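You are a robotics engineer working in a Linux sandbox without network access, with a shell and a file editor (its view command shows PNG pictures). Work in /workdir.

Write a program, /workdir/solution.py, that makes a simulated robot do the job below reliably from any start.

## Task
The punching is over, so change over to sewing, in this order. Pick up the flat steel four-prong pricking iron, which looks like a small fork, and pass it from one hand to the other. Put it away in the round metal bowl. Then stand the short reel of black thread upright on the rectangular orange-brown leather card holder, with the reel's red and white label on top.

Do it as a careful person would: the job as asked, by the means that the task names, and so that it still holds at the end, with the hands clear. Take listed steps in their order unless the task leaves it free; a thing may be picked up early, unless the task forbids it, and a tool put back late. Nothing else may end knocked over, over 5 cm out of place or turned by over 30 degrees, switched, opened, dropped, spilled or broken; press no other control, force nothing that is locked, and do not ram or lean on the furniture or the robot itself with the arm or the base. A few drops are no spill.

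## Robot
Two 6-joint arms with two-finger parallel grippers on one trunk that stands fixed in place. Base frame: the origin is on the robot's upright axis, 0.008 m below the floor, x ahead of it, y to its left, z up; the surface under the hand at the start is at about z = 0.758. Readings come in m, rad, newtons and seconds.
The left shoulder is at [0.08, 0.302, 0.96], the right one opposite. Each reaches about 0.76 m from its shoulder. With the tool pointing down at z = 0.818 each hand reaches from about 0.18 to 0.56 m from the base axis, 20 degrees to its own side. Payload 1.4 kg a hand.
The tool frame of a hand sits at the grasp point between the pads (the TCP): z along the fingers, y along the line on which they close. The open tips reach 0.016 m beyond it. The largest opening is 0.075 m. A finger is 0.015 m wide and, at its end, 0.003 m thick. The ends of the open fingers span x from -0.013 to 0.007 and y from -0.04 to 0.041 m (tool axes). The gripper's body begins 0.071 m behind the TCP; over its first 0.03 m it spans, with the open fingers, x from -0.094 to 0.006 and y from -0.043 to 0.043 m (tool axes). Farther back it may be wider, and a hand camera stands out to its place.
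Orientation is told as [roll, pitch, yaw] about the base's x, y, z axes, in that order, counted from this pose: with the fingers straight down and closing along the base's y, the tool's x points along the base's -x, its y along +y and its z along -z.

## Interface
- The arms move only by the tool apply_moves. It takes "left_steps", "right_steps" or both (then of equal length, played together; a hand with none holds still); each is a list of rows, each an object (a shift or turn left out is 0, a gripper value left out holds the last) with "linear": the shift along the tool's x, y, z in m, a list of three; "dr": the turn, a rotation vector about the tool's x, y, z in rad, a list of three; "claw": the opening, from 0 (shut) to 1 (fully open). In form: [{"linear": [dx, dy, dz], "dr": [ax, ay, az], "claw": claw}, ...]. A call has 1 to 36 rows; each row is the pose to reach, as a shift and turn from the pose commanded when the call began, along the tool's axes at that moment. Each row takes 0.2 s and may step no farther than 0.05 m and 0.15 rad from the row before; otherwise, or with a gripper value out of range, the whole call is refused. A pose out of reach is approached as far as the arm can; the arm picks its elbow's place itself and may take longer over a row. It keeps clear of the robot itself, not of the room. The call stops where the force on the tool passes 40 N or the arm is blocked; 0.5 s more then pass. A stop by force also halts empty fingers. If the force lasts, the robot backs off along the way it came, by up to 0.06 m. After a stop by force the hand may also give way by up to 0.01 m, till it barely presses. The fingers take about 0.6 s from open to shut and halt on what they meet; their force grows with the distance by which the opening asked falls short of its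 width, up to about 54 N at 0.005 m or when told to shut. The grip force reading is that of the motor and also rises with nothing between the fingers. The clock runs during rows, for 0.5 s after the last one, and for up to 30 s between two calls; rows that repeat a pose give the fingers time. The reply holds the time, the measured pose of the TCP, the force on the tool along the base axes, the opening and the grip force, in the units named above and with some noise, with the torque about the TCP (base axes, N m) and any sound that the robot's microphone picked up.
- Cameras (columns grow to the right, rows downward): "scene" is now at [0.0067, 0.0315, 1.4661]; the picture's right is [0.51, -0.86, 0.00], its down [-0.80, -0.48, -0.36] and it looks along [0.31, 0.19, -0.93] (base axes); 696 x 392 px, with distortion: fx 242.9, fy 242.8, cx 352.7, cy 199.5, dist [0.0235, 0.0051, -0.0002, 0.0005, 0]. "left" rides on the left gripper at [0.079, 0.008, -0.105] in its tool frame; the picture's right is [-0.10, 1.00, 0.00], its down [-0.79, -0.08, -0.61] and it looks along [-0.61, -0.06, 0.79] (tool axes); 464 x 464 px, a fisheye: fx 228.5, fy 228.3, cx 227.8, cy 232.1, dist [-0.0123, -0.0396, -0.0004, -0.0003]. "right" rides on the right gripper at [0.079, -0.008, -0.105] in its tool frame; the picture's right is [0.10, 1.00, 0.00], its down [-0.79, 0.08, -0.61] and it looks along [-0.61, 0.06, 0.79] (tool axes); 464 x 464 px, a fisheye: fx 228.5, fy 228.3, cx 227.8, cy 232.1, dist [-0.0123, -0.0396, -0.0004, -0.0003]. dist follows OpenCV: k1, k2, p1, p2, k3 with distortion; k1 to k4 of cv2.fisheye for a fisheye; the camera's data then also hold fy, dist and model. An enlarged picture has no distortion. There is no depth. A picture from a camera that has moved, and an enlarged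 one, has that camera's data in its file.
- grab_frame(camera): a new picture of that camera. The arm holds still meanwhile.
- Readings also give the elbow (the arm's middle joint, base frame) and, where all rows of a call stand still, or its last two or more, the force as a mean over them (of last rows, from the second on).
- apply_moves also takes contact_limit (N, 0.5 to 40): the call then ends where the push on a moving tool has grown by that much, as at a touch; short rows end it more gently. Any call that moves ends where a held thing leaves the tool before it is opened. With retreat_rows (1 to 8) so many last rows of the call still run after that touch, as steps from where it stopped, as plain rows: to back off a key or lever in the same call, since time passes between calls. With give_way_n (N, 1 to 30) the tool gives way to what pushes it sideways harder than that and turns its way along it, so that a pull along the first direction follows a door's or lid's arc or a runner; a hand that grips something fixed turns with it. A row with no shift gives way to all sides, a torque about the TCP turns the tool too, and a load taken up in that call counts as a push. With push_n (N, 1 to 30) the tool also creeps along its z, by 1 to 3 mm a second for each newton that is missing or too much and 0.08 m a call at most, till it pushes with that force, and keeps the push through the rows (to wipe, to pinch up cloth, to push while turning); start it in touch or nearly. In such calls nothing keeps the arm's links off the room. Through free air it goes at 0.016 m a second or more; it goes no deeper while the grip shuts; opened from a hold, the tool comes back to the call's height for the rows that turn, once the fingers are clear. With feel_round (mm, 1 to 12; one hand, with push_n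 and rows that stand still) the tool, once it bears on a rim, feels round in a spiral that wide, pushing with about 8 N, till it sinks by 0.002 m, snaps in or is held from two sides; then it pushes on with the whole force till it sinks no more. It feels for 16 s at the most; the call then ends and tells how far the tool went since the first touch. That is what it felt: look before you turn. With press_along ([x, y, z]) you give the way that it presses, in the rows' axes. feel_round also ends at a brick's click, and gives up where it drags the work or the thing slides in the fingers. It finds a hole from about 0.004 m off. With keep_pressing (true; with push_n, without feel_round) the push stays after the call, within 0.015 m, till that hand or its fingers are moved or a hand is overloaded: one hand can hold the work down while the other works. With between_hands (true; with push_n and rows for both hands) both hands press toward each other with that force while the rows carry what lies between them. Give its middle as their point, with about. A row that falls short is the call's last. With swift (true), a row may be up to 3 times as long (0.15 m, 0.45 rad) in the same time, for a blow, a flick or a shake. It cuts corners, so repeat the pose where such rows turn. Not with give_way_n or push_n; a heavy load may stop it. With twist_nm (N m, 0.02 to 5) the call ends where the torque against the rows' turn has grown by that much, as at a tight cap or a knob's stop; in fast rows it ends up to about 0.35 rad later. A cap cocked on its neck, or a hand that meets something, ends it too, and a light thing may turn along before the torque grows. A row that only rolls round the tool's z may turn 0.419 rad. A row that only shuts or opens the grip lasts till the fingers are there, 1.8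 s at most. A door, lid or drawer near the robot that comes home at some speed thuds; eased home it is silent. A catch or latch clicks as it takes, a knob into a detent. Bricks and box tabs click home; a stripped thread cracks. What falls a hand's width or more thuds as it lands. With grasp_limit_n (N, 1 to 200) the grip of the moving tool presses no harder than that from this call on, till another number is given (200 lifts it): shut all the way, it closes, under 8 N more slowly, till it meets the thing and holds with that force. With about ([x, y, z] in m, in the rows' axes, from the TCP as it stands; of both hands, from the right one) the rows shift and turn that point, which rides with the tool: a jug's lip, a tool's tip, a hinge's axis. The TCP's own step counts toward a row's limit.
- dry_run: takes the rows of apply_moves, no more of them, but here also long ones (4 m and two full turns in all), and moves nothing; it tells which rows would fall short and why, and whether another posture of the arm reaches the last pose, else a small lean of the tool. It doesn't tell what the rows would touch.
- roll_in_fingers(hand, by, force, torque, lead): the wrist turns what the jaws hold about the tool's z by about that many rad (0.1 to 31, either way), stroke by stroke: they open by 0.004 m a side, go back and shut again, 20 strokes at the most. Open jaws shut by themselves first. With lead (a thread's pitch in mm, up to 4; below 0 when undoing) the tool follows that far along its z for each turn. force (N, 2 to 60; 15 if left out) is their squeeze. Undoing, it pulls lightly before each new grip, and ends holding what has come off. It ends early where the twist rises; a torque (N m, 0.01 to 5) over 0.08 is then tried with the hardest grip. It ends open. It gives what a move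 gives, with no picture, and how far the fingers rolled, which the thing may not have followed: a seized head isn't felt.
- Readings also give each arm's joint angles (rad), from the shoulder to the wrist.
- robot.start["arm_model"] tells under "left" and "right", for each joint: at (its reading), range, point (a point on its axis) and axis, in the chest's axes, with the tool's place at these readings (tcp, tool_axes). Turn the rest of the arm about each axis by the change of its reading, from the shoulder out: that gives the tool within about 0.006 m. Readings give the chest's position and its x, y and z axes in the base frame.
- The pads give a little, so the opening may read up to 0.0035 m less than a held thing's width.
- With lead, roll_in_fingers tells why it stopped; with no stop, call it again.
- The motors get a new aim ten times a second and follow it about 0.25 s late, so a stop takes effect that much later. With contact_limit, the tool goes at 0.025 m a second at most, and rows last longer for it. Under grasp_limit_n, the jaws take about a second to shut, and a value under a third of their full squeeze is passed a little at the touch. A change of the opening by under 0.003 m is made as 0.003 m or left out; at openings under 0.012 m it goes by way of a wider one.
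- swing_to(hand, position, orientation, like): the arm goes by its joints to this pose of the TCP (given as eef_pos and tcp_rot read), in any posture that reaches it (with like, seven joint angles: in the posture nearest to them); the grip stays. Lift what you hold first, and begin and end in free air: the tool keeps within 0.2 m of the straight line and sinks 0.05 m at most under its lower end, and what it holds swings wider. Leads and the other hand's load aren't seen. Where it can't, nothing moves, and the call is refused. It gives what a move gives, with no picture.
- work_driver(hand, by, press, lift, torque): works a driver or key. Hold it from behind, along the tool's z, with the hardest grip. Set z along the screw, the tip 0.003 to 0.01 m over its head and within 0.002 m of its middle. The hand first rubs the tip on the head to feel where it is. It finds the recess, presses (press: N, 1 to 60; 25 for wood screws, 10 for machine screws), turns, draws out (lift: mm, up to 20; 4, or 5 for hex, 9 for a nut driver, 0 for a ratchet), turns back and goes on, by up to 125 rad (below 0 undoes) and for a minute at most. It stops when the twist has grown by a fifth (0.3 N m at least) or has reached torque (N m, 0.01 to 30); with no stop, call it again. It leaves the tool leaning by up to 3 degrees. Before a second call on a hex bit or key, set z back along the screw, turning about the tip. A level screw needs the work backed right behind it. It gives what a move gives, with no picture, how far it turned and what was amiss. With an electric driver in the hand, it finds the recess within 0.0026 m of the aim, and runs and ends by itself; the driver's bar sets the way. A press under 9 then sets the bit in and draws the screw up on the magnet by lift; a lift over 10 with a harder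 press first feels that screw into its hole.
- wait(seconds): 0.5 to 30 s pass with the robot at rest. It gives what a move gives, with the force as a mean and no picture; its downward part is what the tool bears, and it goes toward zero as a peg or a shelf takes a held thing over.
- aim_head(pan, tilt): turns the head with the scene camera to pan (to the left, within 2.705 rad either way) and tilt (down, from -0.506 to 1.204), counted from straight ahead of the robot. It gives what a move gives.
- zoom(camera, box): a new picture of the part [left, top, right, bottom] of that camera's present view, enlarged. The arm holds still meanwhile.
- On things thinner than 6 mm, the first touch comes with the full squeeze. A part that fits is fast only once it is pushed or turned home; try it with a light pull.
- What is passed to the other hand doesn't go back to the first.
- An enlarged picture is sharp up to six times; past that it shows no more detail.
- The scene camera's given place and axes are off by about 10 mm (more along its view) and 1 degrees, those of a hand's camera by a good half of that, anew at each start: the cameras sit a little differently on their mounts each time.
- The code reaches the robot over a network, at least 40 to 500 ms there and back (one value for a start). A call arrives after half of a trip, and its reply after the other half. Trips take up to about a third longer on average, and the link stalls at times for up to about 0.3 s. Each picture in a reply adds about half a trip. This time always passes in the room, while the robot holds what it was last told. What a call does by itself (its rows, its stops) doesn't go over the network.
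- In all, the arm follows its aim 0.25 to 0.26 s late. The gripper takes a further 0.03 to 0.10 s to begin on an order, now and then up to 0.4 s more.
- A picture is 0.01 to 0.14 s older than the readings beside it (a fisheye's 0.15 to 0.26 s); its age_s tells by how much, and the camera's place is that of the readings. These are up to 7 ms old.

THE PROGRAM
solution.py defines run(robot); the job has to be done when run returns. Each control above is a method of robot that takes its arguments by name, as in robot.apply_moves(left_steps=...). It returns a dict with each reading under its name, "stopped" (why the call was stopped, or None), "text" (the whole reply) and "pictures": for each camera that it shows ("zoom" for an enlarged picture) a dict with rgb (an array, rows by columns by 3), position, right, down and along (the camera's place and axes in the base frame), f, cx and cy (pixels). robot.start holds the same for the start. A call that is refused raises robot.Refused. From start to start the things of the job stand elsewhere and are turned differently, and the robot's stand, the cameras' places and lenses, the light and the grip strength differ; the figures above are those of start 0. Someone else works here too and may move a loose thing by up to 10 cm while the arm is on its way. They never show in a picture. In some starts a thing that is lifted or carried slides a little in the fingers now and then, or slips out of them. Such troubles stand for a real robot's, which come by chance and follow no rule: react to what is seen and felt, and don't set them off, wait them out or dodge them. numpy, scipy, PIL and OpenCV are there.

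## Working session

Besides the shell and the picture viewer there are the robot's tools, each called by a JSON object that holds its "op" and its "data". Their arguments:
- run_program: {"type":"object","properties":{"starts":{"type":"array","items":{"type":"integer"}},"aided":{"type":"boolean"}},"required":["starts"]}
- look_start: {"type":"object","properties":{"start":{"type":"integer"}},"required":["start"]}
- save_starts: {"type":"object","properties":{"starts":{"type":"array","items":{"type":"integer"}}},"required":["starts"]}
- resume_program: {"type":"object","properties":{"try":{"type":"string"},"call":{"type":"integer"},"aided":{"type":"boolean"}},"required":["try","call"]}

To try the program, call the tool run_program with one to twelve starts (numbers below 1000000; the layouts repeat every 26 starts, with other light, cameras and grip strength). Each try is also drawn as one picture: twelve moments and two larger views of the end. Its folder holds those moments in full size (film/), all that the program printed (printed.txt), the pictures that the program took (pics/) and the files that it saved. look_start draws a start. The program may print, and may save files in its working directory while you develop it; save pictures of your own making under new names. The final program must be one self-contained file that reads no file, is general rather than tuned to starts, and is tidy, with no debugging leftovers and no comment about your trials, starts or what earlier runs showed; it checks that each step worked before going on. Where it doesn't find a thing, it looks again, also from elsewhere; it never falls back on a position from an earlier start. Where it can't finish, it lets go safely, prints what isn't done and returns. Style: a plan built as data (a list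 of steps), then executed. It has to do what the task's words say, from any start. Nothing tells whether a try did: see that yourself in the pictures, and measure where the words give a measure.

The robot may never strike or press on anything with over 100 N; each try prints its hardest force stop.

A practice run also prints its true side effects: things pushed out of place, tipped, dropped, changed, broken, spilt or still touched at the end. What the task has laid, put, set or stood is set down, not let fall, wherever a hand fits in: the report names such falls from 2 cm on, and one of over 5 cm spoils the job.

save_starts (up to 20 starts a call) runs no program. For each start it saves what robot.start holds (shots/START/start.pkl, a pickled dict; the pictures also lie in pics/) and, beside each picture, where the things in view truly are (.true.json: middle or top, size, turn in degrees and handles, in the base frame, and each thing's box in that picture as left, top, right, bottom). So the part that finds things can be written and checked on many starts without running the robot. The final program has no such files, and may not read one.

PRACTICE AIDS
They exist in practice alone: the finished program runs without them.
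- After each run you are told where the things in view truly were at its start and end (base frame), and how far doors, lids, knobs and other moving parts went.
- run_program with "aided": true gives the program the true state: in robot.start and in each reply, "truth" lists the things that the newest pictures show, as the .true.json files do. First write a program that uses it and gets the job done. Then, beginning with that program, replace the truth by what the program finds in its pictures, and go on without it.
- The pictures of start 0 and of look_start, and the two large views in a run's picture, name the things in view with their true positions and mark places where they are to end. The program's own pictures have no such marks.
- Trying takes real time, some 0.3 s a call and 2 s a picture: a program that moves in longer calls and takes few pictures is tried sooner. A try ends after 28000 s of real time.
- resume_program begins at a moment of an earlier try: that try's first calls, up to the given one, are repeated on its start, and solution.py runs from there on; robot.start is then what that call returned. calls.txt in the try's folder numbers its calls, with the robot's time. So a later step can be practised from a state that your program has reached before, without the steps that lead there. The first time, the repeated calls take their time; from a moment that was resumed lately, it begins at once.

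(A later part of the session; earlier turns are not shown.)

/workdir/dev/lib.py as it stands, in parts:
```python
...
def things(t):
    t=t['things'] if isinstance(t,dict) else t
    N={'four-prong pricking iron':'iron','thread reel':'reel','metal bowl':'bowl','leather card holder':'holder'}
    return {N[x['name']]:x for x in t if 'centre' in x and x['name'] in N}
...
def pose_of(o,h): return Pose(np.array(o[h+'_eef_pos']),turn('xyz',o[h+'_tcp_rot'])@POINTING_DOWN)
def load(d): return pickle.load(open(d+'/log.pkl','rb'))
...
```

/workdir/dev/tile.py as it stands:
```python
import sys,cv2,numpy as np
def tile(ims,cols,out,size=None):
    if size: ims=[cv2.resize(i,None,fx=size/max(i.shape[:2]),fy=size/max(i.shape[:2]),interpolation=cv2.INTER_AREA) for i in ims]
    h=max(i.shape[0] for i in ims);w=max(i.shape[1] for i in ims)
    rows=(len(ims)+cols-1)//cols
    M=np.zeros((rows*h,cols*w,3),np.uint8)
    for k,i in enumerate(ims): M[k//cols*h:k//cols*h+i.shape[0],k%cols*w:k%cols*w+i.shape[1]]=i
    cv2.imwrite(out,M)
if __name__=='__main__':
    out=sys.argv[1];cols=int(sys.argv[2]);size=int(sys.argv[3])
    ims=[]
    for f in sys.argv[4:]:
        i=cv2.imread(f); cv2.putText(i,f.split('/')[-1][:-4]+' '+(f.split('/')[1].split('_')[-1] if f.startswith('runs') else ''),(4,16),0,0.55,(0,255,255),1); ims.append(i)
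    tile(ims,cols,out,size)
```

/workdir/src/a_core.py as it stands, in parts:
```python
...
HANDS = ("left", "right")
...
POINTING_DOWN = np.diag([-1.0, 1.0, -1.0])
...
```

{"op": "run_program", "data": {"starts": [58,60,61,62,63,64,65,66], "aided": true}}

```text
start 58: the program ran to its end; ended at 257 s after 126 calls; force stops 0; side effects: none; picture: runs/014_start58/film.png
truly, at the start (base frame, m): four-prong pricking iron middle [0.547, -0.276, 0.761], turned -21.0 degrees; metal bowl top [0.408, 0.135, 0.76], turned 129.0 degrees; thread reel middle [0.276, 0.04, 0.773], turned -117.0 degrees; leather card holder middle [0.468, -0.101, 0.76], turned 57.0 degrees; metal bowl middle [0.408, 0.135, 0.779], turned 129.0 degrees
truly, at the end (base frame, m): four-prong pricking iron middle [0.547, -0.276, 0.761], turned -21.0 degrees; metal bowl top [0.408, 0.135, 0.76], turned 129.0 degrees; thread reel middle [0.468, -0.101, 0.776], turned -16.0 degrees; leather card holder middle [0.468, -0.101, 0.76], turned 57.0 degrees; metal bowl middle [0.408, 0.135, 0.779], turned 129.0 degrees
Trying to turn the reel label up: the move was stopped (stopped in row 1 (left hand): the held thing left the tool; the commanded pose is now the measured one).

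start 60: the program ran to its end; ended at 480 s after 270 calls; force stops 0; side effects: thread reel tipped; picture: runs/014_start60/film.png
truly, at the start (base frame, m): four-prong pricking iron middle [0.388, -0.044, 0.746], turned -29.0 degrees; metal bowl top [0.452, 0.173, 0.746], turned 78.0 degrees; thread reel middle [0.392, 0.037, 0.759], turned -106.0 degrees; leather card holder middle [0.563, -0.096, 0.746], turned -113.0 degrees; metal bowl middle [0.452, 0.173, 0.765], turned 78.0 degrees
truly, at the end (base frame, m): four-prong pricking iron middle [0.388, -0.044, 0.746], turned -29.0 degrees; metal bowl top [0.452, 0.173, 0.746], turned 78.0 degrees; thread reel middle [0.395, -0.149, 0.761], turned 23.0 degrees; leather card holder middle [0.563, -0.096, 0.746], turned -113.0 degrees; metal bowl middle [0.452, 0.173, 0.765], turned 78.0 degrees; double-sided tape roll middle [0.645, 0.498, 0.753], turned -87.0 degrees
Trying to turn the reel label up: the reel's label is not on top.
Trying to turn the reel label up: the reel's label is not on top.
Trying to turn the reel label up: the reel's label is not on top.
Trying to turn the reel label up: the reel's label is not on top.
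Trying to turn the reel label up: the reel's label is not on top.
Trying to turn the reel label up: the reel's label is not on top.
Trying to turn the reel label up: the move was stopped (stopped in row 7 (right hand): the held thing left the tool; the commanded pose is now the measured one).
Trying to turn the reel label up: the reel's label is not on top.
Not done: turn the reel label up; pick up the reel; stand the reel on the card holder.

start 61: the program ran to its end; ended at 762 s after 368 calls; force stops 0; side effects: thread reel tipped; picture: runs/014_start61/film.png
truly, at the start (base frame, m): four-prong pricking iron middle [0.45, -0.223, 0.746], turned -175.0 degrees; metal bowl top [0.485, 0.162, 0.745], turned -123.0 degrees; thread reel middle [0.382, -0.042, 0.758], turned -122.0 degrees; leather card holder middle [0.559, -0.022, 0.745], turned -131.0 degrees; metal bowl middle [0.485, 0.162, 0.764], turned -123.0 degrees
truly, at the end (base frame, m): four-prong pricking iron middle [0.45, -0.223, 0.746], turned -175.0 degrees; metal bowl top [0.485, 0.162, 0.745], turned -123.0 degrees; thread reel middle [0.4, -0.041, 0.76], turned 40.0 degrees; leather card holder middle [0.559, -0.022, 0.745], turned -131.0 degrees; metal bowl middle [0.485, 0.162, 0.764], turned -123.0 degrees
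Trying to turn the reel label up: the reel's label is not on top.
Trying to turn the reel label up: the reel's label is not on top.
Trying to turn the reel label up: the reel's label is not on top.
Trying to turn the reel label up: the reel's label is not on top.
Trying to turn the reel label up: the reel's label is not on top.
Trying to turn the reel label up: the reel's label is not on top.
Trying to turn the reel label up: the reel's label is not on top.
Trying to turn the reel label up: the reel's label is not on top.
Not done: turn the reel label up; pick up the reel; stand the reel on the card holder.

start 62: the program ran to its end; ended at 203 s after 109 calls; force stops 0; side effects: none; picture: runs/014_start62/film.png
truly, at the start (base frame, m): four-prong pricking iron middle [0.487, -0.175, 0.753], turned -168.0 degrees; metal bowl top [0.366, 0.132, 0.752], turned -96.0 degrees; thread reel middle [0.506, -0.017, 0.765], turned 63.0 degrees; leather card holder middle [0.605, -0.058, 0.752], turned 167.0 degrees; metal bowl middle [0.366, 0.132, 0.771], turned -96.0 degrees
truly, at the end (base frame, m): four-prong pricking iron middle [0.487, -0.175, 0.753], turned -168.0 degrees; metal bowl top [0.366, 0.132, 0.752], turned -96.0 degrees; thread reel middle [0.607, -0.058, 0.768], turned -20.0 degrees; leather card holder middle [0.605, -0.059, 0.752], turned 167.0 degrees; metal bowl middle [0.366, 0.132, 0.771], turned -96.0 degrees

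start 63: the program ran to its end; ended at 592 s after 298 calls; force stops 0; side effects: thread reel tipped; picture: runs/014_start63/film.png
truly, at the start (base frame, m): four-prong pricking iron middle [0.486, -0.203, 0.748], turned 105.0 degrees; metal bowl top [0.456, 0.122, 0.747], turned -125.0 degrees; thread reel middle [0.379, -0.128, 0.761], turned -102.0 degrees; leather card holder middle [0.499, -0.083, 0.747], turned -29.0 degrees; metal bowl middle [0.456, 0.122, 0.766], turned -125.0 degrees
truly, at the end (base frame, m): four-prong pricking iron middle [0.486, -0.203, 0.748], turned 105.0 degrees; metal bowl top [0.456, 0.122, 0.747], turned -125.0 degrees; thread reel middle [0.356, -0.053, 0.763], turned 128.0 degrees; leather card holder middle [0.499, -0.083, 0.747], turned -29.0 degrees; metal bowl middle [0.456, 0.122, 0.766], turned -125.0 degrees
Trying to turn the reel label up: the reel's label is not on top.
Trying to turn the reel label up: the reel's label is not on top.
Trying to turn the reel label up: the reel's label is not on top.
Trying to turn the reel label up: the reel's label is not on top.
Trying to turn the reel label up: the reel's label is not on top.
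Trying to turn the reel label up: the reel's label is not on top.
Trying to turn the reel label up: the reel's label is not on top.
Trying to turn the reel label up: the reel's label is not on top.
Not done: turn the reel label up; pick up the reel; stand the reel on the card holder.

start 64: the program ran to its end; ended at 184 s after 103 calls; force stops 0; side effects: none; picture: runs/014_start64/film.png
truly, at the start (base frame, m): four-prong pricking iron middle [0.407, -0.074, 0.755], turned -134.0 degrees; metal bowl top [0.375, 0.174, 0.754], turned 162.0 degrees; thread reel middle [0.266, 0.125, 0.767], turned 166.0 degrees; leather card holder middle [0.604, 0.001, 0.754], turned -94.0 degrees; metal bowl middle [0.375, 0.174, 0.773], turned 162.0 degrees
truly, at the end (base frame, m): four-prong pricking iron middle [0.407, -0.074, 0.755], turned -134.0 degrees; metal bowl top [0.375, 0.174, 0.754], turned 162.0 degrees; thread reel middle [0.605, 0.001, 0.77], turned -124.0 degrees; leather card holder middle [0.603, 0.001, 0.754], turned -94.0 degrees; metal bowl middle [0.375, 0.174, 0.773], turned 162.0 degrees

start 65: the program ran to its end; ended at 573 s after 292 calls; force stops 0; side effects: thread reel tipped; picture: runs/014_start65/film.png
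truly, at the start (base frame, m): four-prong pricking iron middle [0.332, -0.129, 0.752], turned 73.0 degrees; metal bowl top [0.339, 0.165, 0.751], turned 155.0 degrees; thread reel middle [0.429, 0.004, 0.764], turned 12.0 degrees; leather card holder middle [0.494, -0.2, 0.751], turned -176.0 degrees; metal bowl middle [0.339, 0.165, 0.77], turned 155.0 degrees
truly, at the end (base frame, m): four-prong pricking iron middle [0.332, -0.129, 0.752], turned 73.0 degrees; metal bowl top [0.339, 0.165, 0.751], turned 155.0 degrees; thread reel middle [0.458, -0.017, 0.766], turned 28.0 degrees; leather card holder middle [0.494, -0.2, 0.751], turned -176.0 degrees; metal bowl middle [0.339, 0.165, 0.77], turned 155.0 degrees
Trying to turn the reel label up: the reel's label is not on top.
Trying to turn the reel label up: the reel's label is not on top.
Trying to turn the reel label up: the reel's label is not on top.
Trying to turn the reel label up: the reel's label is not on top.
Trying to turn the reel label up: the reel's label is not on top.
Trying to turn the reel label up: the reel's label is not on top.
Trying to turn the reel label up: the reel's label is not on top.
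Trying to turn the reel label up: the move was stopped (stopped in row 8 (right hand): the held thing left the tool; the commanded pose is now the measured one).
Not done: turn the reel label up; pick up the reel; stand the reel on the card holder.

start 66: the program ran to its end; ended at 688 s after 296 calls; force stops 0; side effects: thread reel tipped; picture: runs/014_start66/film.png
truly, at the start (base frame, m): four-prong pricking iron middle [0.452, -0.146, 0.752], turned 21.0 degrees; metal bowl top [0.509, 0.039, 0.752], turned 121.0 degrees; thread reel middle [0.372, -0.061, 0.765], turned 42.0 degrees; leather card holder middle [0.652, 0.03, 0.752], turned 159.0 degrees; metal bowl middle [0.509, 0.039, 0.771], turned 121.0 degrees
truly, at the end (base frame, m): four-prong pricking iron middle [0.452, -0.146, 0.752], turned 21.0 degrees; metal bowl top [0.509, 0.039, 0.752], turned 121.0 degrees; thread reel middle [0.399, 0.097, 0.767], turned 151.0 degrees; leather card holder middle [0.652, 0.03, 0.752], turned 159.0 degrees
Trying to turn the reel label up: the reel's label is not on top.
Trying to turn the reel label up: the reel's label is not on top.
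Trying to turn the reel label up: the reel's label is not on top.
Trying to turn the reel label up: the reel's label is not on top.
Trying to turn the reel label up: the reel's label is not on top.
Trying to turn the reel label up: the reel's label is not on top.
Trying to turn the reel label up: the reel's label is not on top.
Trying to turn the reel label up: the reel's label is not on top.
Not done: turn the reel label up; pick up the reel; stand the reel on the card holder.
```

```bash
cd /workdir && cat > dev/turns.py <<'E'
exec(open('/workdir/dev/lib.py').read())
eul=lambda R:np.degrees(Rotation.from_matrix(R@POINTING_DOWN).as_euler('xyz')).round().astype(int).tolist()
for r in sys.argv[2:]:
    L=load('/workdir/runs/'+r); T={}; print(r); n=0; pend=False
    for i,(nm,k,o) in enumerate(L):
        if o.get('pictures') and o.get('truth'):
            T.update(things(o['truth']))
            if pend and nm=='zoom': print(' => tilt',T['reel']['tilt']); pend=False
        if nm=='apply_moves':
            for h in HANDS:
                rows=k.get(h+'_steps')
                if rows and 'claw' in rows[0] and i>8:
                    c=rows[0]['claw']; p=pose_of(o,h)
                    if c==0:
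                        n+=1
                        if n>int(sys.argv[1]): break
                        print(' ',i,'grasp',h[0],eul(p.R)[1:],o[h+'_width'],((np.array(T['reel']['centre'])-p.p)*1e3).round().tolist(),end='')
                    elif .65<c<.87: print(' | release',i,eul(p.R)[1:],(p.p*1e3).round().tolist(),end=''); pend=True
        if n>int(sys.argv[1]): break
E
python3 dev/turns.py 4 014_start60 014_start61 014_start62 014_start63 014_start66; python3 - <<'E'
import pickle;d=pickle.load(open('/workdir/shots/0/start.pkl','rb'));print(d['arm_model']['right']['range'])
E
```

```text
014_start60
  19 grasp r [-40, 46] 0.0324 [2.0, -5.0, -16.0] | release 32 [31, -79] [441.0, -129.0, 772.0] => tilt 90
  49 grasp r [31, -82] 0.0316 [-2.0, 1.0, -3.0] | release 58 [32, -69] [425.0, -151.0, 764.0] => tilt 90
  79 grasp r [32, -68] 0.032 [1.0, 1.0, -6.0] | release 88 [32, -70] [420.0, -151.0, 768.0] => tilt 90
  110 grasp r [32, -68] 0.0316 [0.0, 2.0, -6.0] | release 119 [32, -70] [421.0, -152.0, 767.0] => tilt 90
014_start61
  19 grasp l [-40, -45] 0.0324 [-7.0, -7.0, -5.0] | release 31 [30, 69] [387.0, -34.0, 761.0] => tilt 90
  60 grasp r [17, 72] 0.0316 [3.0, -2.0, -3.0] | release 70 [17, 129] [391.0, -52.0, 763.0] => tilt 90
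  93 grasp r [32, 132] 0.0316 [0.0, 0.0, -2.0] | release 102 [32, 129] [389.0, -49.0, 762.0] => tilt 90
  135 grasp r [32, 129] 0.0316 [2.0, -2.0, -4.0] | release 144 [32, 129] [388.0, -49.0, 764.0] => tilt 90
014_start62
  26 grasp r [-40, 27] 0.0319 [-0.0, -4.0, -14.0] | release 38 [31, -98] [394.0, -106.0, 781.0] => tilt 90
  54 grasp r [-38, 81] 0.0323 [-0.0, -8.0, -4.0] | release 65 [36, 125] [388.0, -103.0, 765.0] => tilt 0
  84 grasp r [-41, 31] 0.0314 [-3.0, -11.0, -16.0] | release 102 [-42, 24] [613.0, -52.0, 784.0] => tilt 0
014_start63
  19 grasp l [-40, -53] 0.0324 [-0.0, -4.0, -11.0] | release 31 [30, -149] [371.0, -43.0, 767.0] => tilt 90
  55 grasp l [31, -151] 0.032 [-1.0, -10.0, -2.0] | release 65 [33, -141] [362.0, -54.0, 766.0] => tilt 90
  91 grasp l [32, -140] 0.0317 [-2.0, -5.0, -4.0] | release 101 [32, -141] [360.0, -54.0, 766.0] => tilt 90
  123 grasp l [32, -143] 0.0319 [-1.0, -6.0, -4.0] | release 133 [32, -140] [361.0, -56.0, 766.0] => tilt 90
014_start66
  20 grasp l [-40, -50] 0.0322 [7.0, 10.0, -19.0] | release 33 [32, 90] [403.0, 73.0, 781.0] => tilt 90
  49 grasp l [32, 91] 0.0326 [-1.0, 7.0, -15.0] | release 60 [32, 60] [390.0, 101.0, 778.0] => tilt 90
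  82 grasp l [23, 60] 0.0322 [0.0, 8.0, -7.0] | release 91 [23, 61] [391.0, 101.0, 774.0] => tilt 90
  115 grasp l [9, 60] 0.0318 [1.0, 6.0, -3.0] | release 124 [9, 61] [385.0, 100.0, 771.0] => tilt 90
[[-2.58309, 3.01942], [-1.53589, 2.05949], [0.0, 0.0], [0.03491, 3.05433], [-1.53589, 1.53589], [0.03491, 3.10669], [-2.05949, 2.05949]]
```

```bash
cd /workdir && wc -l src/*.py && cat src/a_core.py
```

```text
  252 src/a_core.py
  429 src/b_see.py
  630 src/c_job.py
 1311 total
"""Change over from punching to sewing.

One hand picks up the pricking iron and passes it to the other, which lays it in the bowl; then the reel
is stood on the card holder, label up. The head's camera finds the things, the hands' cameras guide each
approach, and the table and the holder are met by touch. PLAN, at the end, lists the steps.
"""
import itertools
from collections import Counter, namedtuple

import cv2
import numpy as np
from numpy.lib.stride_tricks import sliding_window_view
from scipy.optimize import least_squares
from scipy.spatial import ConvexHull
from scipy.spatial.transform import Rotation

# ---------------------------------------------------------------- the robot (metres, tool axes)

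HANDS = ("left", "right")
OTHER = {"left": "right", "right": "left"}
SIDE = {"left": 1.0, "right": -1.0}
UP = np.array([0.0, 0.0, 1.0])
JAW_LINE = np.array([0.0, 1.0, 0.0])
POINTING_DOWN = np.diag([-1.0, 1.0, -1.0])
FULL_OPENING = 0.075
FINGER_FRONT, FINGER_END = 0.0065, 0.016
NOMINAL_TABLE = 0.755

Pose = namedtuple("Pose", "p R")


class Setback(Exception):
    """A step did not work."""


class OutOfReach(Setback):
    """The chosen hand cannot get to its goal."""


def unit(v):
    return v / np.linalg.norm(v, axis=-1, keepdims=True)


def wrap(angle):
    return (angle + np.pi) % (2 * np.pi) - np.pi


def heading(yaw):
    return np.array([np.cos(yaw), np.sin(yaw), 0.0])


def yaw_of(way):
    return np.arctan2(way[1], way[0])


def turn(axis, angle):
    return Rotation.from_euler(axis, angle).as_matrix()


def attitude(yaw, lean=0.0, roll=0.0):
    """Tool axes for a hand that faces along yaw, with its fingers leaning that way."""
    return turn("xyz", [roll, -lean, yaw]) @ POINTING_DOWN


def placing(local, target, R):
    """The pose with axes R that brings a point of the tool's frame to a target."""
    return Pose(target - R @ local, R)


def carried(pose, local):
    """Where points of the tool's frame are at a pose."""
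    return pose.p + local @ pose.R.T


def swing(start, goal):
    return Rotation.from_matrix(start.R.T @ goal.R).magnitude()


def raised(pose, height):
    return Pose(pose.p + height * UP, pose.R)


class View:
    """A picture with the camera's model; shift corrects the camera's place, in its own axes."""

    def __init__(self, picture, shift=(0.0, 0.0, 0.0)):
        self.rgb = picture["rgb"]
        self.axes = np.column_stack([picture["right"], picture["down"], picture["along"]])
        self.origin = np.asarray(picture["position"]) + self.axes @ np.asarray(shift)
        self.focal = np.array([picture["f"], picture.get("fy", picture["f"])])
        self.middle = np.array([picture["cx"], picture["cy"]])
        self.fisheye = picture.get("model") == "fisheye"
        self.dist = np.asarray(picture.get("dist", np.zeros(5)), float)
        self.clear = np.ones(self.rgb.shape[:2], np.uint8)

    def project(self, points):
        local = (np.asarray(points) - self.origin) @ self.axes
        if self.fisheye:
            off = np.maximum(np.linalg.norm(local[..., :2], axis=-1, keepdims=True), 1e-9)
            angle = np.minimum(np.arctan2(off, local[..., 2:]), 1.45)
            flat = local[..., :2] / off * angle * np.polyval([*self.dist[::-1], 1.0], angle ** 2)
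        else:
            flat = np.clip(local[..., :2] / np.maximum(local[..., 2:], 1e-4), -4.0, 4.0)
            square = (flat ** 2).sum(axis=-1, keepdims=True)
            flat = flat * (1 + self.dist[0] * square + self.dist[1] * square ** 2)
        return flat * self.focal + self.middle

    def rays(self, pixels):
        flat = ((np.asarray(pixels, float) - self.middle) / self.focal).reshape(-1, 1, 2)
        undistort = cv2.fisheye.undistortPoints if self.fisheye else cv2.undistortPoints
        flat = undistort(flat, np.eye(3), self.dist).reshape(-1, 2)
        return unit(np.column_stack([flat, np.ones(len(flat))])) @ self.axes.T


class Linkage:
    """Closed-form reach of one arm, with the lengths and limits of the robot's arm model."""

    def __init__(self, start, hand):
        model = start["arm_model"][hand]
        points = np.array(model["point"]) + start["chest position"]
        tool = Pose(np.array(model["tcp"]) + start["chest position"], np.array(model["tool_axes"]).T)
        self.base = np.array([*points[0, :2], points[1, 2]])
        self.offset = np.linalg.norm(points[1] - self.base)
        self.upper = np.linalg.norm(points[3] - points[1])
        self.fore = np.linalg.norm(points[4] - points[3])
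        self.neck = (points[5] - points[4]) @ tool.R[:, 2]
        self.wrist = tool.R.T @ (points[4] - tool.p) + self.neck * UP
        self.limits = np.array(model["range"])[[1, 3, 4, 5, 6]]
        self.zero = np.zeros(5)
        bends = np.array(model["at"])[[1, 3, 4]] - self.solve(tool)[0][:3]
        self.zero = np.concatenate([bends, self.limits[3:].mean(axis=1)])

    def bearing(self, point):
        return yaw_of(point - self.base)

    def solve(self, pose):
        """Angles of the joints after the first, and the distance from shoulder to wrist."""
        wrist = pose.p + pose.R @ self.wrist
        x, z = (turn("z", -self.bearing(wrist)) @ pose.R).T[[0, 2]]
        pitch, sway = np.arctan2(z[0], -z[2]), np.arcsin(np.clip(z[1], -1, 1))
        roll = np.arccos(np.clip(-x[0] * np.cos(pitch) - x[2] * np.sin(pitch), -1, 1))
        out = np.linalg.norm((wrist - self.base)[:2]) - self.offset - self.neck * np.sin(pitch)
        high = wrist[2] - self.base[2] + self.neck * np.cos(pitch)
        span, slope = np.hypot(out, high), np.arctan2(high, out)
        excess = self.upper ** 2 - self.fore ** 2
        upper = slope + np.arccos(np.clip((span ** 2 + excess) / (2 * self.upper * span), -1, 1))
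        fore = slope - np.arccos(np.clip((span ** 2 - excess) / (2 * self.fore * span), -1, 1))
        return np.array([-upper, upper - fore, fore - pitch, sway, roll]) + self.zero, span

    def slack(self, pose):
        """How far the arm stays from its limits at a pose (rad); below zero it cannot get there."""
        angles, span = self.solve(pose)
        joints = np.minimum(angles - self.limits[:, 0], self.limits[:, 1] - angles).min()
        return min(joints, 12.0 * (self.upper + self.fore - span))


class Rig:
    """The robot: readings, moves by measured pose, and pictures."""

    def __init__(self, robot):
        self.robot = robot
        self.reading = robot.start
        self.arms = {hand: Linkage(robot.start, hand) for hand in HANDS}
        self.camera_shift = {name: np.zeros(3) for name in (*HANDS, "scene")}

    def pose(self, hand):
        return Pose(np.array(self.reading[hand + "_eef_pos"]),
                    turn("xyz", self.reading[hand + "_tcp_rot"]) @ POINTING_DOWN)

    def opening(self, hand):
        return self.reading[hand + "_width"]

    def play(self, rows, **options):
        self.reading = self.robot.apply_moves(**{hand + "_steps": r for hand, r in rows.items()}, **options)
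        if self.reading["stopped"]:
            raise Setback(f"the move was stopped ({self.reading['stopped']})")

    def way(self, hand, start, goal, shares):
        """Poses on the straight way between two; the hand tilts evenly and spins through facing away from its arm."""
        ends = []
        for pose in (start, goal):
            tilt = np.cross(-UP, pose.R[:, 2]) / np.sinc(np.arccos(np.clip(-pose.R[2, 2], -1, 1)) / np.pi)
            spin = Rotation.from_rotvec(-tilt).as_matrix() @ pose.R @ POINTING_DOWN
            ahead = self.arms[hand].bearing(pose.p)
            ends.append(np.array([*pose.p, *tilt, ahead + wrap(yaw_of(spin[:, 0]) - ahead)]))
        between = ends[0] + np.outer(shares, ends[1] - ends[0])
        return [Pose(row[:3], Rotation.from_rotvec(row[3:6]).as_matrix() @ attitude(row[6])) for row in between]

    def move(self, goals, pace=1.0):
        """One smooth move of one or both hands."""
        count = 1
        for hand, goal in goals.items():
            probe = self.way(hand, self.pose(hand), goal, np.linspace(0, 1, 11))
            size = max(np.linalg.norm(goal.p - probe[0].p), 2.8 * max(map(swing, probe, probe[1:])))
            count = max(count, int(np.ceil(max(size / 0.024, np.sqrt(size / 0.0015)) / pace)))
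        shares = (1 - np.cos(np.pi * np.arange(count + 1) / count)) / 2
        ways = {hand: self.way(hand, self.pose(hand), goal, shares) for hand, goal in goals.items()}
        for first in range(0, count, 30):
            self.play({hand: [{"linear": (way[first].R.T @ (pose.p - way[first].p)).tolist(),
                               "dr": Rotation.from_matrix(way[first].R.T @ pose.R).as_rotvec().tolist()}
                              for pose in way[first + 1:first + 31]] for hand, way in ways.items()})

    def reach(self, goals, within=0.003, pace=1.0, tries=5):
        """Move, then make up what the soft joints left undone."""
        for _ in range(tries):
            self.move(goals, pace)
            goals = {hand: goal for hand, goal in goals.items()
                     if np.linalg.norm(goal.p - self.pose(hand).p) > within}
            if not goals:
                break

    def grip(self, hand, opening, **options):
        self.play({hand: [{"claw": min(opening / FULL_OPENING, 1.0)}] * 3}, **options)
        return self.opening(hand)

    def approach(self, hand, goal, along=-UP, within=0.002):
        """Close in from one side only: friction in the joints spoils any small move back."""
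        asked = self.pose(hand).p
        for _ in range(8):
            missing = goal.p - self.pose(hand).p
            ahead = missing @ along
            if ahead < within and np.linalg.norm(missing - ahead * along) < within:
                break
            if (asked - self.pose(hand).p) @ along > 0.03:
                raise Setback(f"something holds the {hand} hand back")
            short = 0.25 * ahead if ahead > 6 * within else min(ahead, 0.0)
            asked = asked + missing - short * along
            self.move({hand: Pose(goal.p - short * along, goal.R)}, pace=0.7)

    def lower_to_touch(self, hand, lowest):
        """Sink with a light push until the hand rests on something. Tells whether it does."""
        resting = 0
        while resting < 2:
            before = self.pose(hand)
            if before.p[2] < lowest:
                return False
            self.play({hand: [{}] * 6}, push_n=2.0, press_along=(before.R.T @ -UP).tolist())
            resting = resting + 1 if before.p[2] - self.pose(hand).p[2] < 0.001 else 0
        return True

    def settle(self):
        self.reading = self.robot.wait(seconds=1.0)

    def aim_head(self, pan, tilt):
        self.reading = self.robot.aim_head(pan=pan, tilt=tilt)

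    def picture(self, camera):
        return View(self.robot.grab_frame(camera=camera)["pictures"][camera], self.camera_shift[camera])

    def enlarged(self, camera, box):
        reply = self.robot.zoom(camera=camera, box=[int(round(edge)) for edge in box])
        return View(reply["pictures"]["zoom"], self.camera_shift[camera])
```

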